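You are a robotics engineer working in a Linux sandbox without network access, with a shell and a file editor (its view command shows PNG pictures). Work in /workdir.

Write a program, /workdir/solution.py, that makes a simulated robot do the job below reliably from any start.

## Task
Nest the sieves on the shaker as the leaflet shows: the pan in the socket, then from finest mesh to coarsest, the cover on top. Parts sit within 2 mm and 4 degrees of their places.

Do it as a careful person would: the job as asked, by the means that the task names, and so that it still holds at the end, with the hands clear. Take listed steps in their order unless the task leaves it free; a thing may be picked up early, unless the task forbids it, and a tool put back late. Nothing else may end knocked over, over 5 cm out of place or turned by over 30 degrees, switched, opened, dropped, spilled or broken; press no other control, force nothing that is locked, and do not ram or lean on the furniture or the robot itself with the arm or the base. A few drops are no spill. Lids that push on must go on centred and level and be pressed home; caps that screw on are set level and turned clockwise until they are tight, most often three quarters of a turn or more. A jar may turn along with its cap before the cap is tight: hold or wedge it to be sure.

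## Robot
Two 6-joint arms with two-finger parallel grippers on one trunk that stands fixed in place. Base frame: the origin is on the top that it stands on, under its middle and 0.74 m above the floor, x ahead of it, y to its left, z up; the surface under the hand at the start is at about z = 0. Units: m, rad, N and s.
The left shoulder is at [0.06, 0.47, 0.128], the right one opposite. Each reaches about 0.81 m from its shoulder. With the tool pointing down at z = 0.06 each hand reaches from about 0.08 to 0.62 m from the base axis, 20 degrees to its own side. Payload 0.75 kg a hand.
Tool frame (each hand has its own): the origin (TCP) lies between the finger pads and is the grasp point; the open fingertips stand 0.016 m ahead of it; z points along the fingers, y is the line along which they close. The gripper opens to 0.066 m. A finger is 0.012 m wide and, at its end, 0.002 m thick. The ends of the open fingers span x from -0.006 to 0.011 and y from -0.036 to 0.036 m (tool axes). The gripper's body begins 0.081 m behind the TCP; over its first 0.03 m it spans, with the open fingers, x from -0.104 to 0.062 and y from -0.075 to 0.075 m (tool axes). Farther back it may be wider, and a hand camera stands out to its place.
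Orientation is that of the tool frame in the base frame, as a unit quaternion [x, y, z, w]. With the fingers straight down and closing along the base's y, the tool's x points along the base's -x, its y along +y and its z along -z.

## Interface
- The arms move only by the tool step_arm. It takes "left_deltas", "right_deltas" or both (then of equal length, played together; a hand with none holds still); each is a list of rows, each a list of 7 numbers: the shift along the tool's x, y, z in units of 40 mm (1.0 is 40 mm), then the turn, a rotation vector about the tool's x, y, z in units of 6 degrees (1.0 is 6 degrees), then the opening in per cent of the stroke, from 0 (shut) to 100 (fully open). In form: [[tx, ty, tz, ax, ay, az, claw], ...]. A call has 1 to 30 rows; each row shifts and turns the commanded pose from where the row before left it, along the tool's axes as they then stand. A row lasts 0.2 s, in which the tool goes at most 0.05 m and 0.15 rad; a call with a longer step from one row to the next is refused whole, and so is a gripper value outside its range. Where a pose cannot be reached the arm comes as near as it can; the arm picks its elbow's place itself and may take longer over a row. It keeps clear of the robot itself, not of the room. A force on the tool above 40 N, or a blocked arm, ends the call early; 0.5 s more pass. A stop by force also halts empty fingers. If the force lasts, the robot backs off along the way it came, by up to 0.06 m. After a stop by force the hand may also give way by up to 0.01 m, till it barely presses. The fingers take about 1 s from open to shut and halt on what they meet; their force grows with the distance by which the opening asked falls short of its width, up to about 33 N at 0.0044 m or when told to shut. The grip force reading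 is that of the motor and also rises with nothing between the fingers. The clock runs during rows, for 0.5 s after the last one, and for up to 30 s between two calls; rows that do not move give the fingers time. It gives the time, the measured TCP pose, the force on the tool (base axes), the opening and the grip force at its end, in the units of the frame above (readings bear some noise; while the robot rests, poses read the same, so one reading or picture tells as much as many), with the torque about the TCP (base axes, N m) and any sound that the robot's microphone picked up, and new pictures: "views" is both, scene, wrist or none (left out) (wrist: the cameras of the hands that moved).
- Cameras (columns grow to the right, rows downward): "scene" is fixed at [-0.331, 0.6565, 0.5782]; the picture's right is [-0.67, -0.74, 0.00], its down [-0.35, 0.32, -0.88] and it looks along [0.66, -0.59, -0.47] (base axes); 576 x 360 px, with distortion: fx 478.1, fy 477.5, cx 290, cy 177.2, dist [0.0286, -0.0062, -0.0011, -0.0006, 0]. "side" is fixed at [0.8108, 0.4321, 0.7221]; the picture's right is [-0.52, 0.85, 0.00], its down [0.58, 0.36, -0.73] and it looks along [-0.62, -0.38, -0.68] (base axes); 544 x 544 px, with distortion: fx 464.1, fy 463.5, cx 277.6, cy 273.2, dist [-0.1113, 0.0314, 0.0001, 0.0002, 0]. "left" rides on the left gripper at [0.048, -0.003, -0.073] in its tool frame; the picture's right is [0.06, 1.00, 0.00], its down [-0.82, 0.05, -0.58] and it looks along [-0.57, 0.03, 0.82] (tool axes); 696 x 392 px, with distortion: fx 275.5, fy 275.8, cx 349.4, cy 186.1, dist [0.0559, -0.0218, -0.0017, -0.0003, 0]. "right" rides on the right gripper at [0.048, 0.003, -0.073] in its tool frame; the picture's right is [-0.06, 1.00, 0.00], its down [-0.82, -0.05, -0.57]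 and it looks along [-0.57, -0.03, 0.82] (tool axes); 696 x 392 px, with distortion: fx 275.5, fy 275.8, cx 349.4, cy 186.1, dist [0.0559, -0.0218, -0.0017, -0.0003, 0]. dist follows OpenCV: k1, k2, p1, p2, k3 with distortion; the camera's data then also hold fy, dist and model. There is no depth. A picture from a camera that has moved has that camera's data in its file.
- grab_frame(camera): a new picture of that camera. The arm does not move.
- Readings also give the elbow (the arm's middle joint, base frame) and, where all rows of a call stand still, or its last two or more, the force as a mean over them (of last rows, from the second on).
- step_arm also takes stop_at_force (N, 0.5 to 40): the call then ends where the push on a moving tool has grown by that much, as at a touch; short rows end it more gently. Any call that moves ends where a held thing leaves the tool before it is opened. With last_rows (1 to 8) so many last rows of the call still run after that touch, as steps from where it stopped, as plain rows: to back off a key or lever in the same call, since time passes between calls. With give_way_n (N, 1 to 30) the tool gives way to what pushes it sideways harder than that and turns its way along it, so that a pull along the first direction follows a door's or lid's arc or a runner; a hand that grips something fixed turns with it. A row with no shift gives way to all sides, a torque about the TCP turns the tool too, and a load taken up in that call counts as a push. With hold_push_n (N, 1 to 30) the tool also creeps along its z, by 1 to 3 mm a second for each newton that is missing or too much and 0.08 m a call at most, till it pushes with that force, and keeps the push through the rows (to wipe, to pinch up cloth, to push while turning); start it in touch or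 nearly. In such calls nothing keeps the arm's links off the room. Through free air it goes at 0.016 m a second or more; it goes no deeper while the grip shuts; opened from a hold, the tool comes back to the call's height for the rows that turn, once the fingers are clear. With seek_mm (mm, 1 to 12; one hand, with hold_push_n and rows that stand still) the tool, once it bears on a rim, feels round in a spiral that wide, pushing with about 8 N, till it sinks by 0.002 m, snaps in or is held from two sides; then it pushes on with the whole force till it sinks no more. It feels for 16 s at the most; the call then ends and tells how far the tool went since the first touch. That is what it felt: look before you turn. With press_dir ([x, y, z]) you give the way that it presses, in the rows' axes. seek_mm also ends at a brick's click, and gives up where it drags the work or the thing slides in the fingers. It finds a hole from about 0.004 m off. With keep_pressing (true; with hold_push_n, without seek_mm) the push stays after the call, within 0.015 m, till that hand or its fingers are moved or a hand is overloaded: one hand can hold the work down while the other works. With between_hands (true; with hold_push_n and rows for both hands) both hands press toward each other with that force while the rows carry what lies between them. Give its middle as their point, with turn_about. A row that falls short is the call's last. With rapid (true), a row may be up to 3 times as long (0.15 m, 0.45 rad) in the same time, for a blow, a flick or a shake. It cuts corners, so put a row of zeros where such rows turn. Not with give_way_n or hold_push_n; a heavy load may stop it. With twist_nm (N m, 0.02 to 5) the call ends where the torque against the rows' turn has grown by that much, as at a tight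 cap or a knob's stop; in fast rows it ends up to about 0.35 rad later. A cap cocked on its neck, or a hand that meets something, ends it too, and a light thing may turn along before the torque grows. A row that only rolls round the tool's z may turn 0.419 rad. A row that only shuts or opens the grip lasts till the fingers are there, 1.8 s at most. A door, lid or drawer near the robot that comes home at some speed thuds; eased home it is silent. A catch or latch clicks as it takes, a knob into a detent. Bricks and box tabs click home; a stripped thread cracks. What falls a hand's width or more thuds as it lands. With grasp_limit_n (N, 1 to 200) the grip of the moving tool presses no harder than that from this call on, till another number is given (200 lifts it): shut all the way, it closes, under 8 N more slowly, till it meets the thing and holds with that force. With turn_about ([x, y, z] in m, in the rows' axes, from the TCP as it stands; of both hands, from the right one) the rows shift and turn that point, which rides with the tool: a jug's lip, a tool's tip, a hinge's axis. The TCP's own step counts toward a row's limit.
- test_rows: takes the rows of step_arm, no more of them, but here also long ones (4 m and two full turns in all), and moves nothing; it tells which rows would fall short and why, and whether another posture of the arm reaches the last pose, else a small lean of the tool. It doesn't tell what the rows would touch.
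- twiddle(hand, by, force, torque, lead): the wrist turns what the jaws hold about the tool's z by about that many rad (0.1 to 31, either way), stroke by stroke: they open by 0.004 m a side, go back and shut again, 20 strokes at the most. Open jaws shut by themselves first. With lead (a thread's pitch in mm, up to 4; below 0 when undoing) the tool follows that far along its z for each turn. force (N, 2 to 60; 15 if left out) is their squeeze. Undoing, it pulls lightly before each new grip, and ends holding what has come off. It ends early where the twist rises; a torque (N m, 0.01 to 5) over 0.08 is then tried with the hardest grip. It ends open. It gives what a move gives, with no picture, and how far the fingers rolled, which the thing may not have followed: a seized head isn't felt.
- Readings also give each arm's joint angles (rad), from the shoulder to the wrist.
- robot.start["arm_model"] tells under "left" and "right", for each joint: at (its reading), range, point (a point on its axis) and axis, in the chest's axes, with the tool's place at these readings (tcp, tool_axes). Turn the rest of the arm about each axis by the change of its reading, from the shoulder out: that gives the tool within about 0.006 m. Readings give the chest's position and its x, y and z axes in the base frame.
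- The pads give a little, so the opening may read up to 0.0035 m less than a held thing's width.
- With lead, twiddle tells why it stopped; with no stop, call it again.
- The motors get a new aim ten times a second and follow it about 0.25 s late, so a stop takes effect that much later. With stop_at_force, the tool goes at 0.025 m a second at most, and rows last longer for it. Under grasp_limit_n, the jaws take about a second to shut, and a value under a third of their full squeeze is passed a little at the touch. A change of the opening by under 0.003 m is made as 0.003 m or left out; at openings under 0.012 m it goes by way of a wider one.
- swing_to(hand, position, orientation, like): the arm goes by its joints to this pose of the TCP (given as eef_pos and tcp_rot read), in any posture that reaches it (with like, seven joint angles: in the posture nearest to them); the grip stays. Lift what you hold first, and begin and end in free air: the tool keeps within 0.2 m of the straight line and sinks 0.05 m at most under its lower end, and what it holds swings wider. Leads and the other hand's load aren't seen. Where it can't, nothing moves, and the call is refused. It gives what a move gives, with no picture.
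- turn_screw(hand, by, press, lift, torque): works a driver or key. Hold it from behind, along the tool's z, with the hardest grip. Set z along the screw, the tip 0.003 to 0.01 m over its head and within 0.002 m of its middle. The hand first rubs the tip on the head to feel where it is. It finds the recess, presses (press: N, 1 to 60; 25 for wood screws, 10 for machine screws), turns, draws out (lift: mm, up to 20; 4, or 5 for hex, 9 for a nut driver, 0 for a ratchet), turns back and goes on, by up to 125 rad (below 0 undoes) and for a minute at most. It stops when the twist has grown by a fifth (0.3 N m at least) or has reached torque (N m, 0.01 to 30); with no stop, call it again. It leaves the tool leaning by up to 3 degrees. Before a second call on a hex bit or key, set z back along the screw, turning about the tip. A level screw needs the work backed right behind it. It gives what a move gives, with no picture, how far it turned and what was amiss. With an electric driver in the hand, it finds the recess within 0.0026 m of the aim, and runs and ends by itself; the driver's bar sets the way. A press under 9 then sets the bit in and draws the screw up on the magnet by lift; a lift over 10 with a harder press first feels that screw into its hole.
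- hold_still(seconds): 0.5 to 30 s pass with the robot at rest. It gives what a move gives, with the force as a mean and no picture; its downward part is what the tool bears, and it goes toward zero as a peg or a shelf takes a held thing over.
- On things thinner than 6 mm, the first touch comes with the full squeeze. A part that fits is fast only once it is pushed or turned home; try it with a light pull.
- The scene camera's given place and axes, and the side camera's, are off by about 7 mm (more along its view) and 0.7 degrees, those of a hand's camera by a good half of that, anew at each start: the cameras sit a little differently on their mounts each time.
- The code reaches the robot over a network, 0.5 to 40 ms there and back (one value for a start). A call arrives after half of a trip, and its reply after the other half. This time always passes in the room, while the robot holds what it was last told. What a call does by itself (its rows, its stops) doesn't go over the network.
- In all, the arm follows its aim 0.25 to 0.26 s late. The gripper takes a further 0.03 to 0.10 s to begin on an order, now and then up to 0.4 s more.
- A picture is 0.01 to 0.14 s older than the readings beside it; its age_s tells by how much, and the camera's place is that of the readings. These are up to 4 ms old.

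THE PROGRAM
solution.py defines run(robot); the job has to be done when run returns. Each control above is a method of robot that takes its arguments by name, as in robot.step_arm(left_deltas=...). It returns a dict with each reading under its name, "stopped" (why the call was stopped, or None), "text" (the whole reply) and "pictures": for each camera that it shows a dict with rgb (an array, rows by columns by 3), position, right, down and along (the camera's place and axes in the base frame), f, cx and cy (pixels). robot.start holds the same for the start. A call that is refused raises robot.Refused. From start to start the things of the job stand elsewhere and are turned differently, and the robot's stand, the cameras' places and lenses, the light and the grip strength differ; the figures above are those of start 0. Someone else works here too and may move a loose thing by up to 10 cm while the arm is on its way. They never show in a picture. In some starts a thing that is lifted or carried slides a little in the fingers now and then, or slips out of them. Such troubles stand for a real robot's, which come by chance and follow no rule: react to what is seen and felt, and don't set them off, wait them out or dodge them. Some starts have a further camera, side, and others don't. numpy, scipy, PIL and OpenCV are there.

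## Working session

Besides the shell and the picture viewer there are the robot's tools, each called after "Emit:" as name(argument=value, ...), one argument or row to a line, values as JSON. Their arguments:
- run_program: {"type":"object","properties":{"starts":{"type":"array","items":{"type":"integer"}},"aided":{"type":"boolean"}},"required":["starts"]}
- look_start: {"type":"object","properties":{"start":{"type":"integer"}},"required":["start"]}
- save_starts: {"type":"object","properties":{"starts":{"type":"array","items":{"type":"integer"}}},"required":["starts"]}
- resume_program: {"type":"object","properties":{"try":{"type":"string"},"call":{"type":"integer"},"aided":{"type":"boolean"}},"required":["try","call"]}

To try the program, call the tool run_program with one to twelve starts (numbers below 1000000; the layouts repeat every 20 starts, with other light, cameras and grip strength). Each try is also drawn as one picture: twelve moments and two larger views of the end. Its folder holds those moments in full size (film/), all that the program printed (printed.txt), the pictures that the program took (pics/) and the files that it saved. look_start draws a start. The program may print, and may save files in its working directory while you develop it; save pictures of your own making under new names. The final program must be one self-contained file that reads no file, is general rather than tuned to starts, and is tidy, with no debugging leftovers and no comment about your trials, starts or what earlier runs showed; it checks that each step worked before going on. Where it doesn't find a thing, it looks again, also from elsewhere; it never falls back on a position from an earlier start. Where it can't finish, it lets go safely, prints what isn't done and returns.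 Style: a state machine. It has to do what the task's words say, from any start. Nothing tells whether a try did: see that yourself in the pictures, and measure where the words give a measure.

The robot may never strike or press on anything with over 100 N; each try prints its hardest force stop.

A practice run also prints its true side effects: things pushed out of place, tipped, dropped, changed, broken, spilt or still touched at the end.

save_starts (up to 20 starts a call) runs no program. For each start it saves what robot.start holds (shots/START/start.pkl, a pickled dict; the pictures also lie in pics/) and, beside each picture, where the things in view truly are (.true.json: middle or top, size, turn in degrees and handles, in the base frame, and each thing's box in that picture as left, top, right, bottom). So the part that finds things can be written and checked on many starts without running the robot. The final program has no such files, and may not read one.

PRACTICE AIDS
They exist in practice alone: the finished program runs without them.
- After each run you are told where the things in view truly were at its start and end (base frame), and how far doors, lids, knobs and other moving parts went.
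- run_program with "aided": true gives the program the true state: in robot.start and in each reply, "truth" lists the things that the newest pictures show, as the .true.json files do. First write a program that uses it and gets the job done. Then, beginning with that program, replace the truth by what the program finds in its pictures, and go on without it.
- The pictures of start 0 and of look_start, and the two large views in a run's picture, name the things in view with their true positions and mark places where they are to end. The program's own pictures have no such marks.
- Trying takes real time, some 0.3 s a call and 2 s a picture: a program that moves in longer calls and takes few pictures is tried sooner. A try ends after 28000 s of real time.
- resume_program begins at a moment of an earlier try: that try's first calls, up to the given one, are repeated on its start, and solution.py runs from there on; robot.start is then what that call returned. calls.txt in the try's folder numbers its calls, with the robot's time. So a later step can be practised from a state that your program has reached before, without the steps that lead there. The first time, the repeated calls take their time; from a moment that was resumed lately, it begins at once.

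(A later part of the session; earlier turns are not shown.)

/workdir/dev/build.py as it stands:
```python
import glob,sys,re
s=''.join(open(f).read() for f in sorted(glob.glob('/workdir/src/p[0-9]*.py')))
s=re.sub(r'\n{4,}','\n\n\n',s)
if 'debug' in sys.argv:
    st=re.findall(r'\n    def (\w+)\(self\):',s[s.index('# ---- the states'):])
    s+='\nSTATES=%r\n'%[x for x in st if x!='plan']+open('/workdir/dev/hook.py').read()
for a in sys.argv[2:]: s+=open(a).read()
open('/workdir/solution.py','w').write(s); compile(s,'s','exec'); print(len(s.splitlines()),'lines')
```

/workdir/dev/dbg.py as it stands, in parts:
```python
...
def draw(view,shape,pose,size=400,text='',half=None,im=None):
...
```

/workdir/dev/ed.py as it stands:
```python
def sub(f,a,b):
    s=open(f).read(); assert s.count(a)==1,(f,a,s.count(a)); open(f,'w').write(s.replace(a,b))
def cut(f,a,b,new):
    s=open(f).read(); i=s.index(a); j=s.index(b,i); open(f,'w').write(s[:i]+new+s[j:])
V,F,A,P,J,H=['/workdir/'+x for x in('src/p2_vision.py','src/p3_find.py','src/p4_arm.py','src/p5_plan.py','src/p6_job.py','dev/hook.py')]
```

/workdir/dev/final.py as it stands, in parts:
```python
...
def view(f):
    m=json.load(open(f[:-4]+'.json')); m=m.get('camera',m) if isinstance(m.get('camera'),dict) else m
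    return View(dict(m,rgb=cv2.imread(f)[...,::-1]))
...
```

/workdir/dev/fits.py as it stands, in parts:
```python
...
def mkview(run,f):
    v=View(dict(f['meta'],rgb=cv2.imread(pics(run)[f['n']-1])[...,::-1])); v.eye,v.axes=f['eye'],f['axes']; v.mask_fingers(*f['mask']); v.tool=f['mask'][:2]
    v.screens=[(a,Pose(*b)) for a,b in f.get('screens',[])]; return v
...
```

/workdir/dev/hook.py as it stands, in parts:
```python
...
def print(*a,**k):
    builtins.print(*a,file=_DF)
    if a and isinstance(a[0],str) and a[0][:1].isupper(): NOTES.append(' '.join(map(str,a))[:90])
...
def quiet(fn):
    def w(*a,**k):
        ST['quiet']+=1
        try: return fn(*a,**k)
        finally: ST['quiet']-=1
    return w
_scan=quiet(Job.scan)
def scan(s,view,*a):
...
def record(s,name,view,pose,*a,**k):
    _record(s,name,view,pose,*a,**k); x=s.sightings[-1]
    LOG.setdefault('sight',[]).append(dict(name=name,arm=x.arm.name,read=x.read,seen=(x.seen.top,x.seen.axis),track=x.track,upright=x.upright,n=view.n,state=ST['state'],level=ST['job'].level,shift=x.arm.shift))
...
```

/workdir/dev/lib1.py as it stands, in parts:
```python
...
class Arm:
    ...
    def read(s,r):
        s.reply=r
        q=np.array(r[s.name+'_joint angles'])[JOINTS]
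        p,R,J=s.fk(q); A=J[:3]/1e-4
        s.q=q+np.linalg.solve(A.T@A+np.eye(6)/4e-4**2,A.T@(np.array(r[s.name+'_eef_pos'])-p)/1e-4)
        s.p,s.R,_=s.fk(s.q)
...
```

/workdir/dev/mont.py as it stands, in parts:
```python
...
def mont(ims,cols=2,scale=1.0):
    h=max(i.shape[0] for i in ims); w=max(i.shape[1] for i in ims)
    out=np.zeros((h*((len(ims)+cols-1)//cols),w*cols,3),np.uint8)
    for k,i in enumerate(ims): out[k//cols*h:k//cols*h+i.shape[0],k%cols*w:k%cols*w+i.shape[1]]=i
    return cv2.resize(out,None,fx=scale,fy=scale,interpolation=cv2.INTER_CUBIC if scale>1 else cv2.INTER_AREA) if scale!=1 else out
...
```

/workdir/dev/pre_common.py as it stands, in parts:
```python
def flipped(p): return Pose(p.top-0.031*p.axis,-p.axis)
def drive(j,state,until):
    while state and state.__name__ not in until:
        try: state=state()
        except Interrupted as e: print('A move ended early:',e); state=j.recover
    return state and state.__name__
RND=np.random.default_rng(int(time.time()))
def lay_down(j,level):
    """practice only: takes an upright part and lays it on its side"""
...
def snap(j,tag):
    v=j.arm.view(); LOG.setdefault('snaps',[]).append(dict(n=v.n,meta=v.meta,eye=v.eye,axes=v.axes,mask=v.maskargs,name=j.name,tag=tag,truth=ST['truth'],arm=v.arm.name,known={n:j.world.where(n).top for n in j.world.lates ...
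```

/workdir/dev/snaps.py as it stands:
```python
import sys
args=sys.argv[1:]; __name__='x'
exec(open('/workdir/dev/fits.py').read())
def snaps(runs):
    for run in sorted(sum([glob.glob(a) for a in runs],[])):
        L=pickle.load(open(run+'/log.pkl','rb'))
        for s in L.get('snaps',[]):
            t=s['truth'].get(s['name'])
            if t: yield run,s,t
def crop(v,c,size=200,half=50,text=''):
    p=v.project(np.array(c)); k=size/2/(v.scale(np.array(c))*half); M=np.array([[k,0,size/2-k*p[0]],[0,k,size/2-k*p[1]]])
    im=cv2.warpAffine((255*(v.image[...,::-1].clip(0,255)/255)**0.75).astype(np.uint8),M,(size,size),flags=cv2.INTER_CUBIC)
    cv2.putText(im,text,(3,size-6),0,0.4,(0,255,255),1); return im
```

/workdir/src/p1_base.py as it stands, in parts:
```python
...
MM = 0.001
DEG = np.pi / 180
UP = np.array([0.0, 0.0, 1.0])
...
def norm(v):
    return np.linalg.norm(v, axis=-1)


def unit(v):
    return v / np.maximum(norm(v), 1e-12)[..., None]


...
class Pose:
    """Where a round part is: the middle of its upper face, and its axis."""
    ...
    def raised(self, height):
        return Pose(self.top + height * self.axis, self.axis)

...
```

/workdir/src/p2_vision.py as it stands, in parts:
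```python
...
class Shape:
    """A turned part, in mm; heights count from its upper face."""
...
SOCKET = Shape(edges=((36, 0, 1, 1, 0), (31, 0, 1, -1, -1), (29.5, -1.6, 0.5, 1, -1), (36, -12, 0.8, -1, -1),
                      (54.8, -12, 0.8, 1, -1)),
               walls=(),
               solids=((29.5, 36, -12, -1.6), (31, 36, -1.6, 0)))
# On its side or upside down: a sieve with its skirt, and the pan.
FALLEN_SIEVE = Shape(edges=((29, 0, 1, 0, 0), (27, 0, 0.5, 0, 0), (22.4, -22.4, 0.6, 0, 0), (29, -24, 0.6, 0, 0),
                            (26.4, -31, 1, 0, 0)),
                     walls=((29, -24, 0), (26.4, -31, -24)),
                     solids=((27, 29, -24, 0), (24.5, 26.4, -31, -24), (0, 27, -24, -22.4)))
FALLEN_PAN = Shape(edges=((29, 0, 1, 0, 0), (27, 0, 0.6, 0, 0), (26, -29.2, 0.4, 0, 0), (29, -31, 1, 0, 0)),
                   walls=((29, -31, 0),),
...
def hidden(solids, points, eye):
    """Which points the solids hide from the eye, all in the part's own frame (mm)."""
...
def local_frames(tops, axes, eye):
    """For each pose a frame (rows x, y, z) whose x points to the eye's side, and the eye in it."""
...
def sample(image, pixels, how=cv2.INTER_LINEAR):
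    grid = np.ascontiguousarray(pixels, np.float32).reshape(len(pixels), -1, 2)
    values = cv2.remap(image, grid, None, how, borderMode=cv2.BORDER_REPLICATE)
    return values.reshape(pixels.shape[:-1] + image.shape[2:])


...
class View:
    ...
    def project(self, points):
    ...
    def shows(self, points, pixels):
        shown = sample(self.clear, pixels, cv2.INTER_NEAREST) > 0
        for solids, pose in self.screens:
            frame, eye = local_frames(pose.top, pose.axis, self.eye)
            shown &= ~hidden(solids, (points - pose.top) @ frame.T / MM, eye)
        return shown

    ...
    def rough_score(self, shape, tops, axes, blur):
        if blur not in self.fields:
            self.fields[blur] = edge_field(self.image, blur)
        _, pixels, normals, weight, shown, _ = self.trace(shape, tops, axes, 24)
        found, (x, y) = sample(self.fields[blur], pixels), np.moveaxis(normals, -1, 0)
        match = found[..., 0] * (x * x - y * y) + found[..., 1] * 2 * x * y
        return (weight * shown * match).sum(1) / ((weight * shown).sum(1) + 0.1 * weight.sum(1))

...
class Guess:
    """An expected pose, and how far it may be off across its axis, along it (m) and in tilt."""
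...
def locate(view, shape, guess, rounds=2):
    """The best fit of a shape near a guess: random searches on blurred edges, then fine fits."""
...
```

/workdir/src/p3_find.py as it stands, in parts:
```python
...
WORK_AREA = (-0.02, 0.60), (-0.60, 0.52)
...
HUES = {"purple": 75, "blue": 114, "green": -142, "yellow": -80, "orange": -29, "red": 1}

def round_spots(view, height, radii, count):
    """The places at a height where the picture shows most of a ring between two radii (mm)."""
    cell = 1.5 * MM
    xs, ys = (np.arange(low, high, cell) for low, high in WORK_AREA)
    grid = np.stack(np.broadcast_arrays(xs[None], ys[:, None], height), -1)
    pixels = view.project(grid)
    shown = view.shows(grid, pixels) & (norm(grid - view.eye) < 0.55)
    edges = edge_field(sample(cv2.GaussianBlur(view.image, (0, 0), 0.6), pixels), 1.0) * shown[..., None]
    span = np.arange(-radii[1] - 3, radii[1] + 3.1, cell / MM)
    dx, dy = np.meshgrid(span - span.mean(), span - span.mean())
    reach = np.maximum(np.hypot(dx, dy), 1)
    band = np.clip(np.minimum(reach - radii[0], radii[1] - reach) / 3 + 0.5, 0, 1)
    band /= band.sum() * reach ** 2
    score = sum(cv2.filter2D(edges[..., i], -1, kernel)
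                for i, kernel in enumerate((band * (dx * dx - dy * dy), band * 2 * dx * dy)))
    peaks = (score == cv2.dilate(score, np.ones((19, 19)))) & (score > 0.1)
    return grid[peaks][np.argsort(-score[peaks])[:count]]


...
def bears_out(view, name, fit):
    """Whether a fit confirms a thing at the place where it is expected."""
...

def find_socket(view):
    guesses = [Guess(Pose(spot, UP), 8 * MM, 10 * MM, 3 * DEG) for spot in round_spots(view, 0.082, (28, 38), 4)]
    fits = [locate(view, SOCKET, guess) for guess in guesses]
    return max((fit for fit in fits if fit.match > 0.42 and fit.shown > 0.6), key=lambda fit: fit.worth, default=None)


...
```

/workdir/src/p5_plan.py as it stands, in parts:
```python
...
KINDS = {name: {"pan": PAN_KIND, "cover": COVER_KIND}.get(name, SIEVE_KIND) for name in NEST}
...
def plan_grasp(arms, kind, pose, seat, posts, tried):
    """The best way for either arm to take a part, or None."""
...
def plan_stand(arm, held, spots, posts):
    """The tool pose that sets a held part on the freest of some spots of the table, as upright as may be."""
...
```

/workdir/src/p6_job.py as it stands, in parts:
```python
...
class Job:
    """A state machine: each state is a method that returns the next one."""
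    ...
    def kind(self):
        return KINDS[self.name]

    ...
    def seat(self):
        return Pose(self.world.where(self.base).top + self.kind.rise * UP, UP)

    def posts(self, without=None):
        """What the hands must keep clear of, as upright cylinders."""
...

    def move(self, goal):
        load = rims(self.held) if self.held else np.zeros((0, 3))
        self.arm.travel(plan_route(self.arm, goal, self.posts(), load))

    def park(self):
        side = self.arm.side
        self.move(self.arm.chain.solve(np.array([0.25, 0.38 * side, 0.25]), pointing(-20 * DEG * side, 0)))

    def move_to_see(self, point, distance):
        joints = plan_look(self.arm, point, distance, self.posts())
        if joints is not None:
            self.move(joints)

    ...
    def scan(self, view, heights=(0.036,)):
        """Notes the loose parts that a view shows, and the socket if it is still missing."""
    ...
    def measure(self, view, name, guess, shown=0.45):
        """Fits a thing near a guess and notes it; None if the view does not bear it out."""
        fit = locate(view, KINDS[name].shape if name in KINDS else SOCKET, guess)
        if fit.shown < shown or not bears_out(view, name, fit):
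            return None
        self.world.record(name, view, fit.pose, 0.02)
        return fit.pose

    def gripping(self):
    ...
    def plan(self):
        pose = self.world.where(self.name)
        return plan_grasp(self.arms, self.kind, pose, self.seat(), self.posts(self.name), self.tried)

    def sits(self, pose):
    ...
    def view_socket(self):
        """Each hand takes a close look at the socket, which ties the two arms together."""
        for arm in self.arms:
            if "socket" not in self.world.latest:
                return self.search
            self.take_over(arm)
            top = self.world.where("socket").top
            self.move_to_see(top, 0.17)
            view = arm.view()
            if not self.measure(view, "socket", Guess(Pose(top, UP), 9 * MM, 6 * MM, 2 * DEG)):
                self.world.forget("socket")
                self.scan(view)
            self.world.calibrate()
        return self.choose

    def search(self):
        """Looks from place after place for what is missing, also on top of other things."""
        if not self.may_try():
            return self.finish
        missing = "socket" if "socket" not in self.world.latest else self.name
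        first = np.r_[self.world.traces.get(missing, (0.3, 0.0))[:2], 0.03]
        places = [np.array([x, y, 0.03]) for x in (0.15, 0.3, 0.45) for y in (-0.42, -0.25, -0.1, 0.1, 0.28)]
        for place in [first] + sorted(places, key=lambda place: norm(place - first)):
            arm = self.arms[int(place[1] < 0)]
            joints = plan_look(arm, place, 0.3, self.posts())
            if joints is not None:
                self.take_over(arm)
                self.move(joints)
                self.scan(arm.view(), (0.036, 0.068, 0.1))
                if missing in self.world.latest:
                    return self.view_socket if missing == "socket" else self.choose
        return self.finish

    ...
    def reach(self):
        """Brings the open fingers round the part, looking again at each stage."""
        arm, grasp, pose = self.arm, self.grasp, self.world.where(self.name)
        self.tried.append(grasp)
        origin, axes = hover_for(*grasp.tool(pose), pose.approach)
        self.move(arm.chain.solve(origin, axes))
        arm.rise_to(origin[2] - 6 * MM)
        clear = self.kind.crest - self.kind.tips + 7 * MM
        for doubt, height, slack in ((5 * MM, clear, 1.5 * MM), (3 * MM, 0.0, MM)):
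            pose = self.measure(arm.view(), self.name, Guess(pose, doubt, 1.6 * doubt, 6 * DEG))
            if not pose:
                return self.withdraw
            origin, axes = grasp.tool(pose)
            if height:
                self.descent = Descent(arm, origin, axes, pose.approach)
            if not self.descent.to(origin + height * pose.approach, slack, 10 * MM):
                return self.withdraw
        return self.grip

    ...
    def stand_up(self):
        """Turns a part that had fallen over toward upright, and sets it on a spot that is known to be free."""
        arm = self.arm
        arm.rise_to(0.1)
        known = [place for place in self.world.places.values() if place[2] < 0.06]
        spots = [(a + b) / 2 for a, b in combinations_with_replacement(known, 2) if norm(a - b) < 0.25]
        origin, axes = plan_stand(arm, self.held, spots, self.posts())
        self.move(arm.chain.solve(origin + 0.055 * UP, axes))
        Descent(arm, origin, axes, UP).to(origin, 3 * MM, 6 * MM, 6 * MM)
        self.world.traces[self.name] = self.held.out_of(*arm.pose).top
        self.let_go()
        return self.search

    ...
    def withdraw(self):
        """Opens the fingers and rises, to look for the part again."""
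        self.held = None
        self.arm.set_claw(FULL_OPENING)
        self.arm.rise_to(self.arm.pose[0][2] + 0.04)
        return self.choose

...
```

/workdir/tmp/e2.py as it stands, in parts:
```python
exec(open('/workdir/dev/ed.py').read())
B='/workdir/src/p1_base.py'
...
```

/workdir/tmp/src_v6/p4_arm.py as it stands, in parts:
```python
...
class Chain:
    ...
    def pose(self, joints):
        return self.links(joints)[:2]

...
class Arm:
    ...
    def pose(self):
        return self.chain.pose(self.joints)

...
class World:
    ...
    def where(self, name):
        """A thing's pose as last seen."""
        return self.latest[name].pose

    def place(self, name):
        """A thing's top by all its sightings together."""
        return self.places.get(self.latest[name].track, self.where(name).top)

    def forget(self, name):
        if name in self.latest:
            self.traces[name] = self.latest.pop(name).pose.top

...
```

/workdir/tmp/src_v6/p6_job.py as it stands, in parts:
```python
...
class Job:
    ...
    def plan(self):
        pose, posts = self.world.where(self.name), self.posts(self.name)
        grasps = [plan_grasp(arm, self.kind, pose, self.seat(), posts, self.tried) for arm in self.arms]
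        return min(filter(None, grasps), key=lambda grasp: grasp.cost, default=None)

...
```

View /workdir/tmp/a.png

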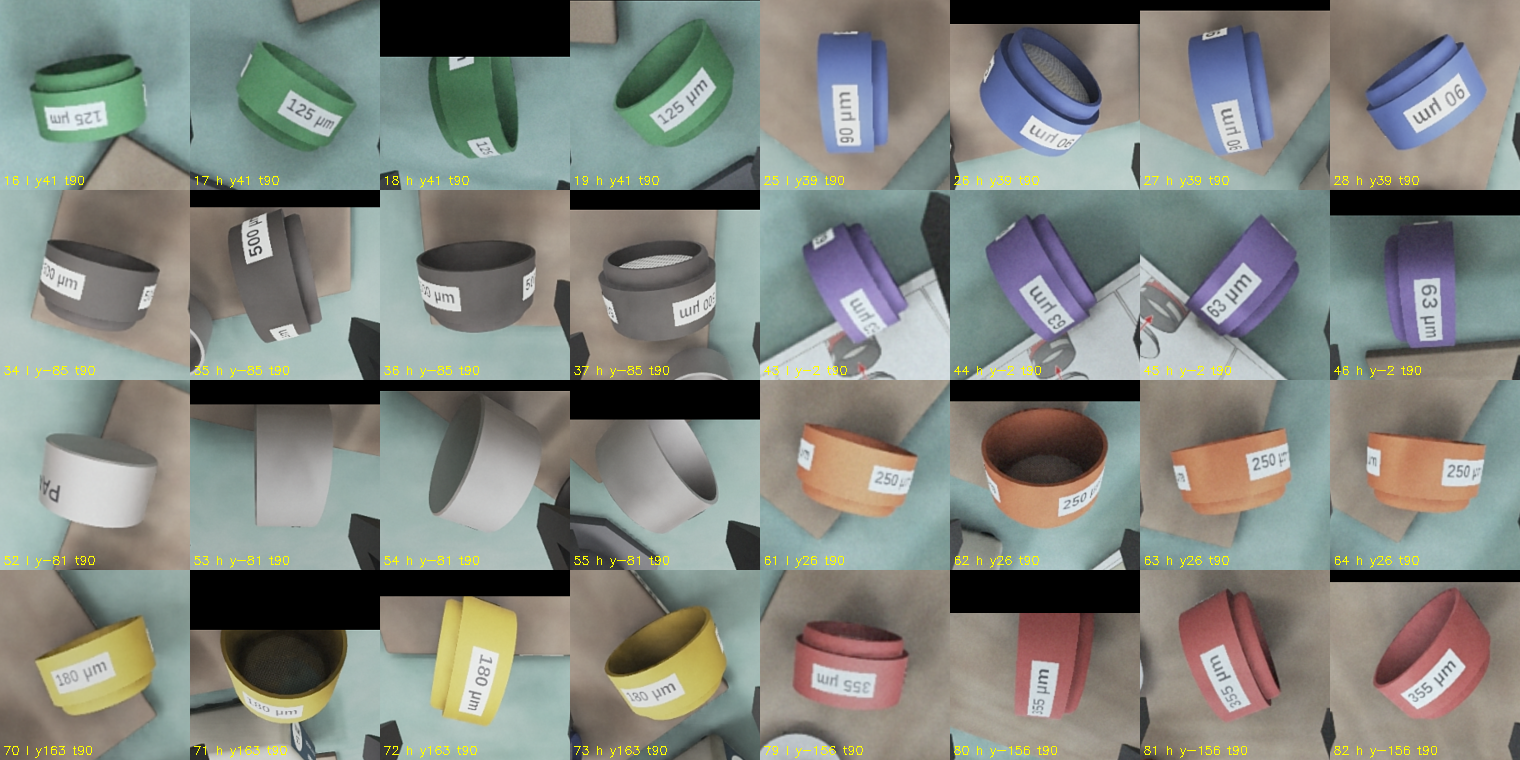

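```bash
cd /workdir && cat > tmp/ff.py <<'E'
def fallen_fits(view, shape, avoid, count=5):
    xs, ys = (np.arange(low, high, 6 * MM) for low, high in WORK_AREA)
    grid = np.stack(np.broadcast_arrays(xs[None], ys[:, None], 0.034), -1).reshape(-1, 3)
    use = view.shows(grid, view.project(grid)) & (unit(view.eye - grid)[:, 2] > np.cos(45 * DEG))
    grid = grid[use & (norm(grid[:, None, :2] - avoid[:, :2]) > avoid[:, 2]).all(1)]
    axes = np.array([(np.cos(a), np.sin(a), 0) for a in np.arange(0, 180, 15) * DEG])
    scores = np.array([view.rough_score(shape, grid + 0.0155 * axis, np.tile(axis, (len(grid), 1)), 1.6) for axis in axes])
    fits = []
    for _ in range(count):
        i, k = np.unravel_index(scores.argmax(), scores.shape)
        sc = scores[i, k]
        scores[:, norm(grid - grid[k]) < 0.015] = -1
        for axis in (axes[i], -axes[i]):
            fits.append((locate(view, shape, Guess(Pose(grid[k] + 0.0155 * axis, axis), 6 * MM, 5 * MM, 8 * DEG), 1), sc))
    return fits
E
cat > tmp/t2.py <<'E'
exec(open('/workdir/dev/snaps.py').read()); exec(open('/workdir/tmp/ff.py').read())
ims=[]
for r,s,t in snaps(['runs/022_start[38]']):
    if s['tag']=='hover' or t['tilt']<60: continue
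    v=mkview(r,s); sh=KINDS[s['name']].fallen; t0=time.time()
    avoid=np.array([(*p[:2],0.1 if n=='socket' else 0.04) for n,p in s['known'].items() if n!=s['name']])
    fits=fallen_fits(v,sh,avoid); c=np.array(t['centre'])
    d=lambda f:norm(f.pose.raised(-0.0155).top-c)
    good=sorted([(f.match,i,f) for i,(f,sc) in enumerate(fits) if d(f)<0.012],key=lambda x:-x[0]); bad=max([f.match for f,_ in fits if d(f)>0.025],default=0)
    if good:
        f=good[0][2]; opp=max([g.match for _,_,g in good if g.pose.axis@f.pose.axis<0],default=0)
        print(r[-2:],s['n'],s['name'],s['tag'][0],'m%.2f opp%.2f bad%.2f rank%d'%(f.match,opp,bad,good[0][1]//2),'d',((f.pose.raised(-0.0155).top-c)/MM).round(),'yaw%.0f el%.0f sh%.2f'%(np.arctan2(f.pose.axis[1],f.pose.axis[0])/DEG,np.arcsin(f.pose.axis[2])/DEG,f.shown),'%.0fs'%(time.time()-t0))
        ims.append(draw(v,sh,f.pose,190,'%d m%.2f'%(s['n'],f.match)))
    else: print(r[-2:],s['n'],s['name'],'MISS bad%.2f'%bad,v.shows(c[None],v.project(c[None]))); ims.append(crop(v,c,190,text='MISS'))
cv2.imwrite('tmp/a.png',mont(ims,9))
E
python3 tmp/t2.py
```

```text
t3 14 green s m0.76 opp0.64 bad0.49 rank0 d [-3. -2. -1.] yaw-48 el1 sh1.00 2s
t3 15 green s m0.76 opp0.63 bad0.75 rank0 d [-3. -2.  1.] yaw-48 el0 sh1.00 2s
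t3 16 green l m0.73 opp0.58 bad0.46 rank0 d [-4. -2.  0.] yaw-48 el1 sh1.00 2s
t3 23 blue s m0.71 opp0.61 bad0.37 rank0 d [ 1.  1. -5.] yaw-50 el-0 sh1.00 2s
t3 24 blue s m0.76 opp0.61 bad0.48 rank1 d [ 1.  0. -5.] yaw-51 el2 sh1.00 2s
t3 25 blue l m0.66 opp0.51 bad0.35 rank1 d [ 0.  1. -2.] yaw-50 el0 sh1.00 2s
t3 32 black s m0.79 opp0.62 bad0.48 rank3 d [ 1.  1. -7.] yaw-175 el1 sh1.00 2s
t3 33 black s m0.74 opp0.60 bad0.50 rank0 d [ 1. -0. -4.] yaw-175 el0 sh1.00 2s
t3 34 black l m0.68 opp0.56 bad0.50 rank1 d [-0.  1. -3.] yaw-175 el0 sh1.00 2s
t3 41 purple s m0.48 opp0.45 bad0.53 rank3 d [-5.  3.  3.] yaw-70 el2 sh0.87 3s
t3 42 purple s m0.73 opp0.55 bad0.67 rank4 d [-1.  3. -2.] yaw-91 el0 sh1.00 2s
t3 43 purple MISS bad0.54 [ True]
t3 50 pan s m0.75 opp0.00 bad0.62 rank0 d [ 1.  2. -5.] yaw-170 el1 sh1.00 1s
t3 51 pan s m0.77 opp0.75 bad0.60 rank2 d [ 3.  1. -5.] yaw10 el-1 sh1.00 1s
t3 52 pan l m0.79 opp0.71 bad0.54 rank4 d [ 2.  2. -4.] yaw10 el-1 sh1.00 1s
t3 59 orange s m0.74 opp0.00 bad0.55 rank0 d [-1.  1. -6.] yaw116 el0 sh1.00 2s
t3 60 orange s m0.71 opp0.00 bad0.55 rank0 d [-1.  0. -6.] yaw117 el0 sh1.00 2s
t3 61 orange l m0.66 opp0.53 bad0.55 rank0 d [-1.  1. -3.] yaw116 el0 sh1.00 1s
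t3 68 yellow s m0.78 opp0.63 bad0.42 rank0 d [ 2.  3. -7.] yaw-106 el0 sh1.00 2s
t3 69 yellow s m0.79 opp0.55 bad0.45 rank0 d [ 1.  2. -6.] yaw-106 el0 sh1.00 2s
t3 70 yellow l m0.71 opp0.52 bad0.46 rank2 d [-0.  2. -4.] yaw-106 el0 sh1.00 1s
t3 77 red s m0.72 opp0.57 bad0.49 rank0 d [-2. -0. -4.] yaw-65 el0 sh1.00 2s
t3 78 red s m0.72 opp0.61 bad0.43 rank0 d [-2. -1. -4.] yaw-65 el1 sh1.00 2s
t3 79 red l m0.67 opp0.49 bad0.44 rank0 d [-3. -0. -2.] yaw-65 el1 sh1.00 2s
t8 10 blue s m0.60 opp0.51 bad0.44 rank0 d [ 1. -0. -3.] yaw-55 el3 sh1.00 2s
t8 11 blue s m0.64 opp0.49 bad0.42 rank0 d [-0.  1. -4.] yaw-54 el0 sh1.00 2s
t8 12 blue l m0.51 opp0.44 bad0.32 rank0 d [ 1.  1. -0.] yaw-55 el1 sh1.00 1s
t8 19 black s m0.70 opp0.60 bad0.35 rank0 d [ 2. -0. -4.] yaw34 el1 sh1.00 2s
t8 20 black s m0.66 opp0.57 bad0.43 rank0 d [ 2. -0. -5.] yaw34 el1 sh1.00 2s
t8 21 black l m0.62 opp0.53 bad0.33 rank3 d [ 1.  0. -1.] yaw35 el1 sh1.00 1s
t8 28 red MISS bad0.70 [ True]
t8 29 red s m0.74 opp0.65 bad0.71 rank3 d [ 1.  3. -3.] yaw111 el2 sh1.00 2s
t8 30 red l m0.65 opp0.57 bad0.53 rank0 d [ 1.  1. -5.] yaw111 el0 sh1.00 1s
t8 37 yellow s m0.68 opp0.52 bad0.48 rank0 d [-0.  2. -5.] yaw-174 el-0 sh1.00 2s
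t8 38 yellow s m0.64 opp0.49 bad0.44 rank0 d [-3.  2. -4.] yaw-174 el5 sh1.00 2s
t8 39 yellow l m0.67 opp0.48 bad0.42 rank0 d [-1.  2. -2.] yaw-174 el-0 sh1.00 1s
t8 55 green s m0.73 opp0.63 bad0.57 rank0 d [ 1.  4. -6.] yaw124 el1 sh1.00 2s
t8 56 green s m0.70 opp0.64 bad0.55 rank0 d [-1.  4. -4.] yaw123 el0 sh1.00 2s
t8 57 green l m0.68 opp0.53 bad0.58 rank0 d [-1.  3. -4.] yaw123 el1 sh1.00 2s
t8 64 pan s m0.62 opp0.58 bad0.52 rank0 d [-2.  2. -1.] yaw18 el3 sh1.00 2s
t8 65 pan s m0.61 opp0.58 bad0.32 rank0 d [-3.  2. -2.] yaw-162 el-2 sh1.00 2s
t8 66 pan l m0.68 opp0.61 bad0.36 rank1 d [-1.  2. -3.] yaw-161 el-5 sh1.00 1s
```

View /workdir/tmp/a.png

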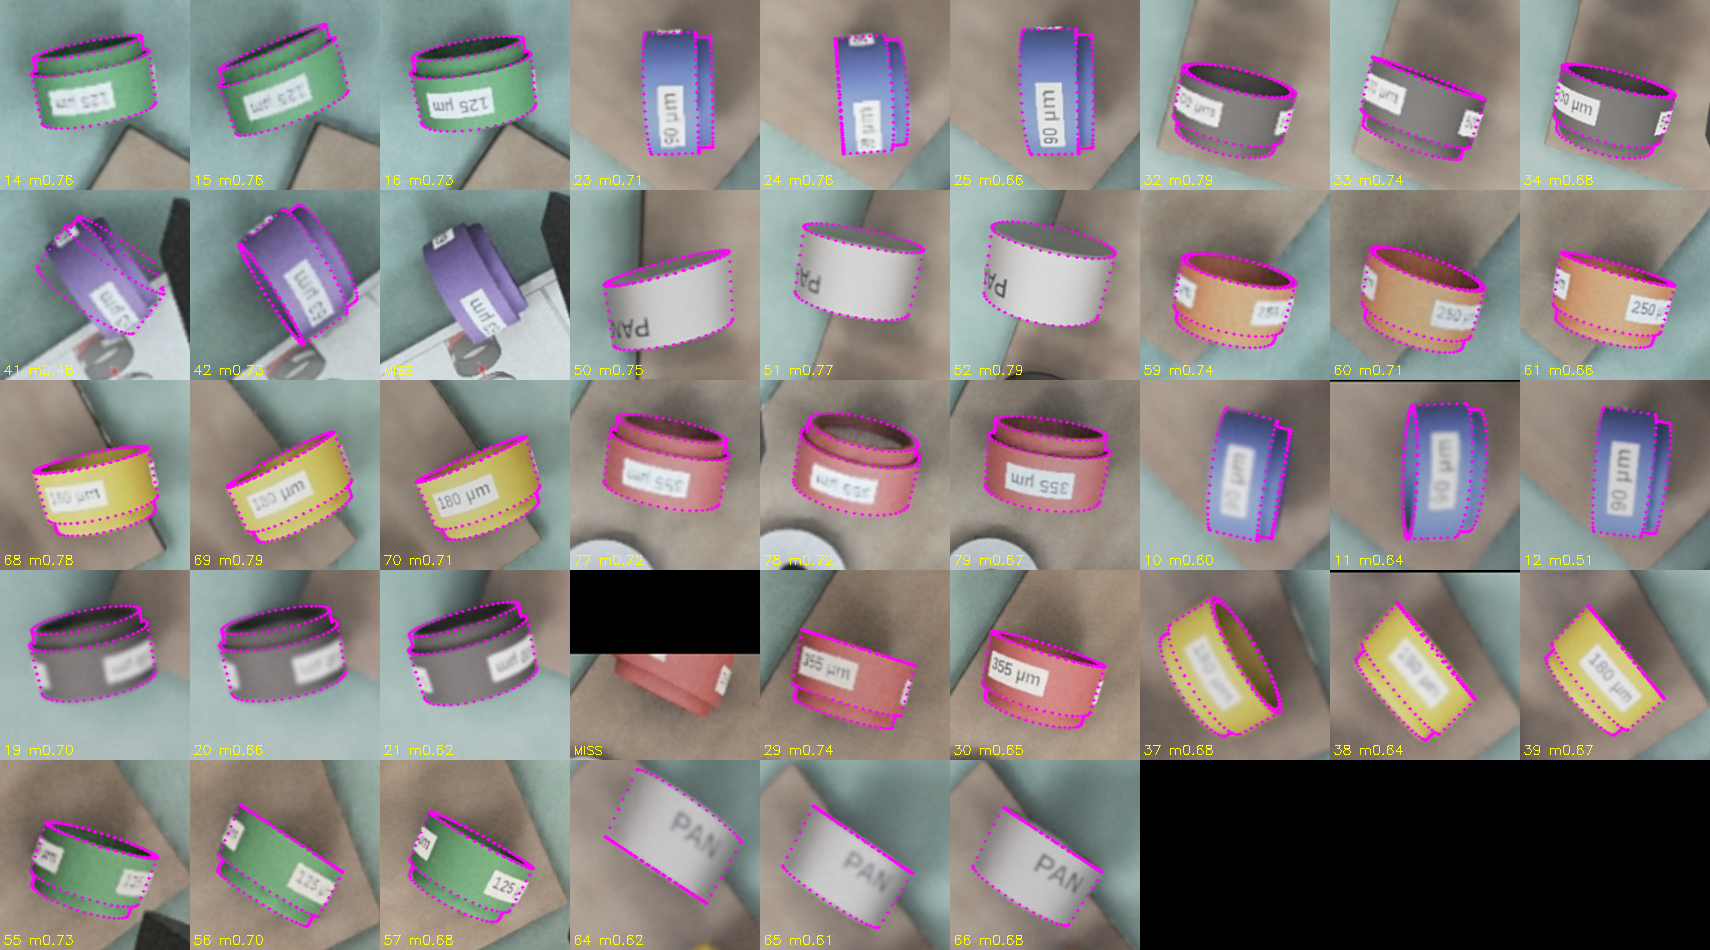

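```bash
cd /workdir && cat > tmp/t3.py <<'E'
exec(open('/workdir/dev/snaps.py').read())
YAW={('t3','green'):-48,('t3','blue'):-50,('t3','black'):-175,('t3','purple'):-91,('t3','pan'):-170,('t3','orange'):116,('t3','yellow'):-106,('t3','red'):-65,('t8','blue'):-55,('t8','black'):34,('t8','red'):111,('t8','yellow'):-174,('t8','green'):123,('t8','pan'):18}
def var(rs,ri,w):
    return Shape(edges=((29,0,1,0,0),(27,0,0.5,0,0),(22.4,-22.4,0.6,0,0),(29,-24,0.6,0,0),(rs,-31,1,0,0))+(((ri,-31,w,0,0),) if w else ()),walls=((29,-24,0),(rs,-31,-24)),solids=((27,29,-24,0),(ri,rs,-31,-24),(0,27,-24,-22.4)))
VAR=[var(26.4,24.5,0),var(26.4,24.4,.5),var(26,24,.5),var(26.5,25,.5),var(25.5,23.5,.5)]
M=[];out={}
for r,s,t in snaps(['runs/022_start[38]']):
    k=(r[-2:],s['name'])
    if k not in YAW: continue
    v=mkview(r,s); a=np.array([np.cos(YAW[k]*DEG),np.sin(YAW[k]*DEG),0]); c=np.array(t['centre']); sh=KINDS[s['name']].fallen
    G=lambda a:Guess(Pose(c+0.0155*a,a),5*MM,5*MM,6*DEG)
    f=locate(v,sh,G(a)); g=locate(v,sh,G(-a))
    fr,eye=local_frames(f.pose.top,f.pose.axis,v.eye); an=np.linspace(-1,1,15); loc=np.array([(29*np.cos(x),29*np.sin(x),z) for x in an for z in(-3,-12,-21)])
    col=np.log(np.median(sample(v.image,v.project(f.pose.top+MM*loc@fr)),0)+1); x,y=col[0]-col[1],col[2]-col[1]
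    if s['tag']=='hover':
        out.setdefault(k,[]).append('e%.0f %.2f/%.2f s%.1f'%(np.arcsin(unit(v.eye-c)@a)/DEG,f.match,g.match,f.shown))
        if s['name']!='pan': M.append([locate(v,x,replace(G(a),pose=f.pose),1).match for x in VAR])
    elif s['tag']=='look': out.setdefault(k,[]).append('hue%.0f sat%.2f lum%.0f'%(np.arctan2(y,x)/DEG,np.hypot(x,y),np.exp(col.mean())))
for k,x in out.items(): print(*k,' | '.join(x))
print(np.mean(M,0))
E
python3 tmp/t3.py
```

```text
t3 green hue-146 sat0.65 lum118 | e12 0.67/0.58 s1.0 | e17 0.67/0.68 s0.7 | e20 0.61/0.53 s1.0
t3 blue hue120 sat0.40 lum136 | e-26 0.56/0.48 s1.0 | e-5 0.64/0.54 s1.0 | e-12 0.67/0.51 s1.0
t3 black hue-29 sat0.04 lum95 | e-6 0.60/0.58 s1.0 | e20 0.60/0.53 s1.0 | e-19 0.57/0.53 s1.0
t3 purple hue74 sat0.47 lum127 | e-8 0.69/0.63 s1.0 | e6 0.67/0.61 s1.0 | e3 0.65/0.59 s1.0
t3 pan hue-75 sat0.01 lum186 | e6 0.76/0.73 s0.8 | e21 0.63/0.70 s1.0 | e-23 0.67/0.73 s0.8
t3 orange hue-52 sat0.44 lum142 | e39 0.74/0.58 s1.0 | e7 0.64/0.53 s1.0 | e8 0.63/0.53 s1.0
t3 yellow hue-86 sat0.68 lum141 | e53 0.84/0.71 s0.7 | e-6 0.71/0.57 s0.9 | e23 0.69/0.54 s1.0
t3 red hue1 sat0.52 lum120 | e3 0.69/0.53 s0.7 | e-11 0.69/0.53 s1.0 | e20 0.61/0.55 s1.0
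t8 blue hue117 sat0.39 lum126 | e33 0.62/0.49 s1.0 | e-20 0.54/0.42 s1.0 | e-19 0.55/0.40 s1.0
t8 black hue-1 sat0.07 lum99 | e-9 0.64/0.56 s1.0 | e47 0.65/0.60 s0.7 | e-23 0.60/0.43 s1.0
t8 red hue-4 sat0.60 lum127 | e-12 0.64/0.52 s1.0 | e33 0.64/0.59 s0.7 | e31 0.73/0.56 s1.0
t8 yellow hue-86 sat0.73 lum149 | e3 0.64/0.52 s0.6 | e16 0.56/0.54 s0.6 | e-2 0.62/0.51 s1.0
t8 green hue-138 sat0.64 lum113 | e22 0.64/0.51 s1.0 | e3 0.63/0.51 s1.0 | e0 0.60/0.56 s1.0
t8 pan hue18 sat0.02 lum147 | e38 0.49/0.54 s0.7 | e-6 0.67/0.68 s1.0 | e5 0.58/0.58 s1.0
[0.64 0.65 0.68 0.64 0.73]
```

```bash
cd /workdir && sed -i 's/^VAR=.*/VAR=[var(rs,ri,.5) for rs in (25.8,25.4,25,24.6) for ri in (23.9,23.4,22.9,22.4)]/; s/^for k,x in out.items.*//; s/^print(np.mean(M,0))/print(np.mean(M,0).reshape(4,4).round(3).tolist())/' tmp/t3.py && python3 tmp/t3.py && python3 - <<'E'
exec(open('/workdir/dev/snaps.py').read())
ims=[crop(mkview(r,s),t['centre'],480,half=42,text='%d'%s['n']) for r,s,t in snaps(['runs/022_start3']) if s['n'] in(26,37,72)]
cv2.imwrite('tmp/a.png',mont(ims,3))
E
```

```text
[[0.703, 0.7, 0.699, 0.699], [0.737, 0.734, 0.732, 0.732], [0.74, 0.736, 0.734, 0.734], [0.742, 0.736, 0.735, 0.736]]
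```

View /workdir/tmp/a.png

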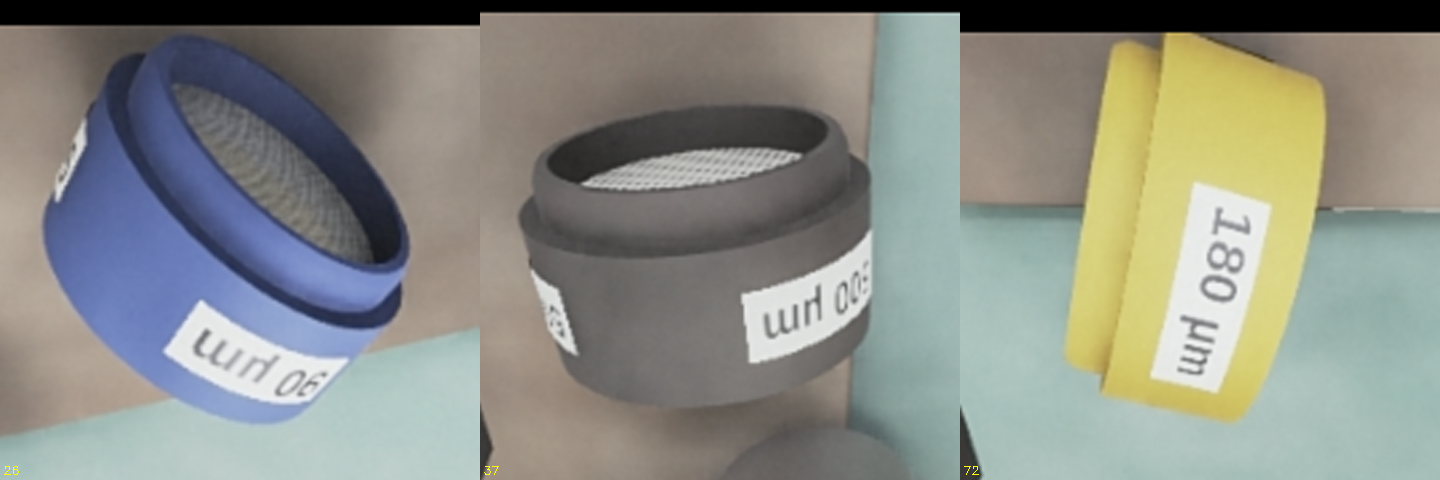

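```bash
cd /workdir && cat > tmp/e3.py <<'E'
exec(open('/workdir/dev/ed.py').read())
cut(V,'FALLEN_SIEVE = ','FALLEN_PAN = ','''FALLEN_SIEVE = Shape(edges=((29, 0, 1, 0, 0), (27, 0, 0.5, 0, 0), (22.4, -22.4, 0.6, 0, 0), (29, -24, 0.6, 0, 0),
                            (25, -31, 1, 0, 0), (23.3, -31, 0.5, 0, 0), (23.2, -24, 0.5, 0, 0)),
                     walls=((29, -24, 0), (26.3, -30, -24)),
                     solids=((27, 29, -24, 0), (23.3, 25, -31, -24), (0, 27, -24, -22.4)))
''')
sub(F,'''def find_socket(view):''','''def has_colour(colours, name):
    """Which colours could be those of a part's outside, in any light."""
    red, green, blue = np.moveaxis(np.log(colours + 1), -1, 0)
    strength = np.hypot(red - green, blue - green)
    if name not in HUES:
        return strength < 0.2
    return (strength > 0.3) & (np.cos(np.arctan2(blue - green, red - green) - HUES[name] * DEG) > np.cos(32 * DEG))


def locate_fallen(view, name, shape, guess):
    """Fits a fallen part near a guess, either way round; None if the view does not bear it out."""
    kept, other = (locate(view, shape, replace(guess, pose=pose))
                   for pose in (guess.pose, Pose(guess.pose.raised(-0.031).top, -guess.pose.axis)))
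    fit = other if other.match > kept.match + 0.03 else kept
    frame, eye = local_frames(fit.pose.top, fit.pose.axis, view.eye)
    local = np.array([(radius * np.cos(a), radius * np.sin(a), height) for a in np.linspace(-1.2, 1.2, 15)
                      for radius, height in ((29, -3), (29, -21), (27.7, -24), (24.2, -31))])
    local = local[~hidden(shape.solids, local, eye)]
    if fit.match < 0.52 or fit.shown < 0.55 or not fit.pose.fallen or len(local) < 8:
        return None
    colour = np.median(sample(view.image, view.project(fit.pose.top + MM * local @ frame)), 0)
    return fit if has_colour(colour, name) else None


def find_fallen(view, name, shape, posts):
    """The best fit for a part that lies on its side or upside down on the table, away from all posts; or None."""
    def free(points):
        return points[(norm(points[:, None, :2] - posts[:, :2]) > posts[:, 2] + 0.008).all(1)]

    poses = [Pose(spot - 0.031 * UP, -UP) for spot in free(round_spots(view, 0.036, (21, 33), 12))[:3]]
    grid = table_grid(6 * MM, 0.034).reshape(-1, 3)
    pixels = view.project(grid)
    likely = sample(cv2.blur(has_colour(view.image, name).astype(np.float32), (21, 21)), pixels) > 0.2
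    grid = free(grid[likely & view.shows(grid, pixels) & (unit(view.eye - grid)[:, 2] > np.cos(45 * DEG))])
    axes = [np.array([np.cos(angle), np.sin(angle), 0]) for angle in np.arange(0, 360, 15) * DEG]
    if len(grid):
        scores = np.array([view.rough_score(shape, grid + 0.0155 * axis, 0 * grid + axis, 1.6) for axis in axes])
        for _ in range(5):
            way, spot = np.unravel_index(scores.argmax(), scores.shape)
            poses.append(Pose(grid[spot] + 0.0155 * axes[way], axes[way]))
            scores[:, norm(grid - grid[spot]) < 0.015] = -1
    fits = [locate_fallen(view, name, shape, Guess(pose, 6 * MM, 6 * MM, 8 * DEG)) for pose in poses]
    return max((fit for fit in fits if fit and fit.match > 0.58 and fit.shown > 0.8),
               key=lambda fit: fit.worth, default=None)


def find_socket(view):''')
sub(F,'''def round_spots(''','''def table_grid(cell, height):
    xs, ys = (np.arange(low, high, cell) for low, high in WORK_AREA)
    return np.stack(np.broadcast_arrays(xs[None], ys[:, None], height), -1)


def round_spots(''')
sub(F,'''    xs, ys = (np.arange(low, high, cell) for low, high in WORK_AREA)
    grid = np.stack(np.broadcast_arrays(xs[None], ys[:, None], height), -1)
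    pixels''','''    grid = table_grid(cell, height)
    pixels''')
sub(J,'''        fit = locate(view, KINDS[name].shape if name in KINDS else SOCKET, guess)
        if fit.shown < shown or not bears_out(view, name, fit):
            return None
        self.world.record(name, view, fit.pose, 0.02)
        return fit.pose
''','''        if guess.pose.fallen and name in KINDS and KINDS[name].fallen:
            fit = locate_fallen(view, name, KINDS[name].fallen, guess)
        else:
            fit = locate(view, KINDS[name].shape if name in KINDS else SOCKET, guess)
            fit = fit if fit.shown >= shown and bears_out(view, name, fit) else None
        if fit:
            self.world.record(name, view, fit.pose, 0.02)
        return fit and fit.pose
''')
sub(J,'''                self.scan(arm.view(), (0.036, 0.068, 0.1))
''','''                view = arm.view()
                self.scan(view, (0.036, 0.068, 0.1))
                if missing not in self.world.latest and missing == self.name and self.kind.fallen:
                    fit = find_fallen(view, missing, self.kind.fallen, self.posts())
                    if fit:
                        self.world.record(missing, view, fit.pose, 0.0)
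''')
sub(J,'''            pose = self.measure(arm.view(), self.name, Guess(pose, doubt, 1.6 * doubt, 6 * DEG))
            if not pose:
''','''            pose, last = self.measure(arm.view(), self.name, Guess(pose, doubt, 1.6 * doubt, 6 * DEG)), pose
            if not pose or pose.axis @ last.axis < np.cos(30 * DEG):
''')
sub(J,'''        pose = self.world.where(self.name)
        return plan_grasp(self.arms, self.kind, pose, self.seat(), self.posts(self.name), self.tried)
''','''        pose, posts = self.world.where(self.name), self.posts(self.name)
        return plan_grasp(self.arms, self.kind, pose, self.seat(), self.fenced(posts) if pose.fallen else posts, self.tried)
''')
sub(J,'''    def move(self, goal):''','''    def fenced(self, posts):
        """With a wall past the farthest place where a part has stood: the leaflet may be there."""
        return np.vstack([posts, (5.12 + max(spot[0] for spot in self.world.spots()), 0, 5, 0.3)])

    def move(self, goal):''')
sub(J,'''        known = [place for place in self.world.places.values() if place[2] < 0.06]
        spots = [(a + b) / 2 for a, b in combinations_with_replacement(known, 2) if norm(a - b) < 0.25]
        origin, axes = plan_stand(arm, self.held, spots, self.posts())
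''','''        spots = [(a + b) / 2 for a, b in combinations_with_replacement(self.world.spots(), 2) if norm(a - b) < 0.25]
        origin, axes = plan_stand(arm, self.held, spots, self.fenced(self.posts()))
''')
sub(A,'''    def forget(self, name):''','''    def spots(self):
        """Where the parts stood when they were first seen."""
        return list({s.name: s.pose.top for s in self.sightings[::-1]}.values())

    def forget(self, name):''')
sub(H,"_scan=quiet(Job.scan)","""_ff=quiet(find_fallen)
def find_fallen(view,*a):
    f=_ff(view,*a); print('   fallen pic',view.n,f and ('m%.2f'%f.match,f.pose.top/MM,f.pose.axis*100)); return f
_scan=quiet(Job.scan)""")
E
python3 tmp/e3.py && cat > dev/pre_turn.py <<'E'
def PRELUDE(j):
    global grasps_to_turn
    drive(j,j.survey,('choose',)); res=[]
    def state_of(j):
        j.move_to_see(j.world.traces[j.name]*[1,1,0]+0.035*UP,0.25); snap(j,'search'); t=ST['truth'].get(j.name); return t and round(t['tilt'])
    for k,level in enumerate(RND.permutation(8)[:6]):
        try:
            if not lay_down(j,level): continue
            if k%2:
                keep=grasps_to_turn
                grasps_to_turn=lambda arm,pose:[(c,replace(g,grip=flipped(g.grip))) for c,g in keep(arm,flipped(pose))]
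                st=drive(j,j.search,('stand_up','lift','finish')); grasps_to_turn=keep
                if st=='stand_up': j.held=flipped(j.held); drive(j,j.stand_up,('search','finish'))
                elif st=='lift': j.withdraw(); j.world.traces[j.name]=j.source.top
            t0=state_of(j)
            if t0 and t0>120:
                spot=np.array(ST['truth'][j.name]['centre']); j.move_to_see(spot,0.2); snap(j,'look')
                j.move_to_see(spot+[0.05,0.05,0],0.3); snap(j,'search')
            n=len(ST['path']); j.spent.clear(); print('=== test',j.name,t0)
            st=drive(j,j.search,('lift','finish')); t=ST['truth'].get(j.name)
            res.append('%s %s>%s %s %s'%(j.name,t0,t and round(t['tilt']),st,''.join(p[:2]+'.' for p in ST['path'][n:])))
            if st=='lift':
                j.withdraw(); j.world.record(j.name,j.arm.view(),j.source,0)
        except Interrupted as e:
            res.append('%s %s'%(j.name,e)); j.withdraw()
    j.park(); builtins.print('\n'.join(res))
E
python3 dev/build.py debug dev/pre_common.py dev/pre_turn.py
```

```text
1737 lines
```

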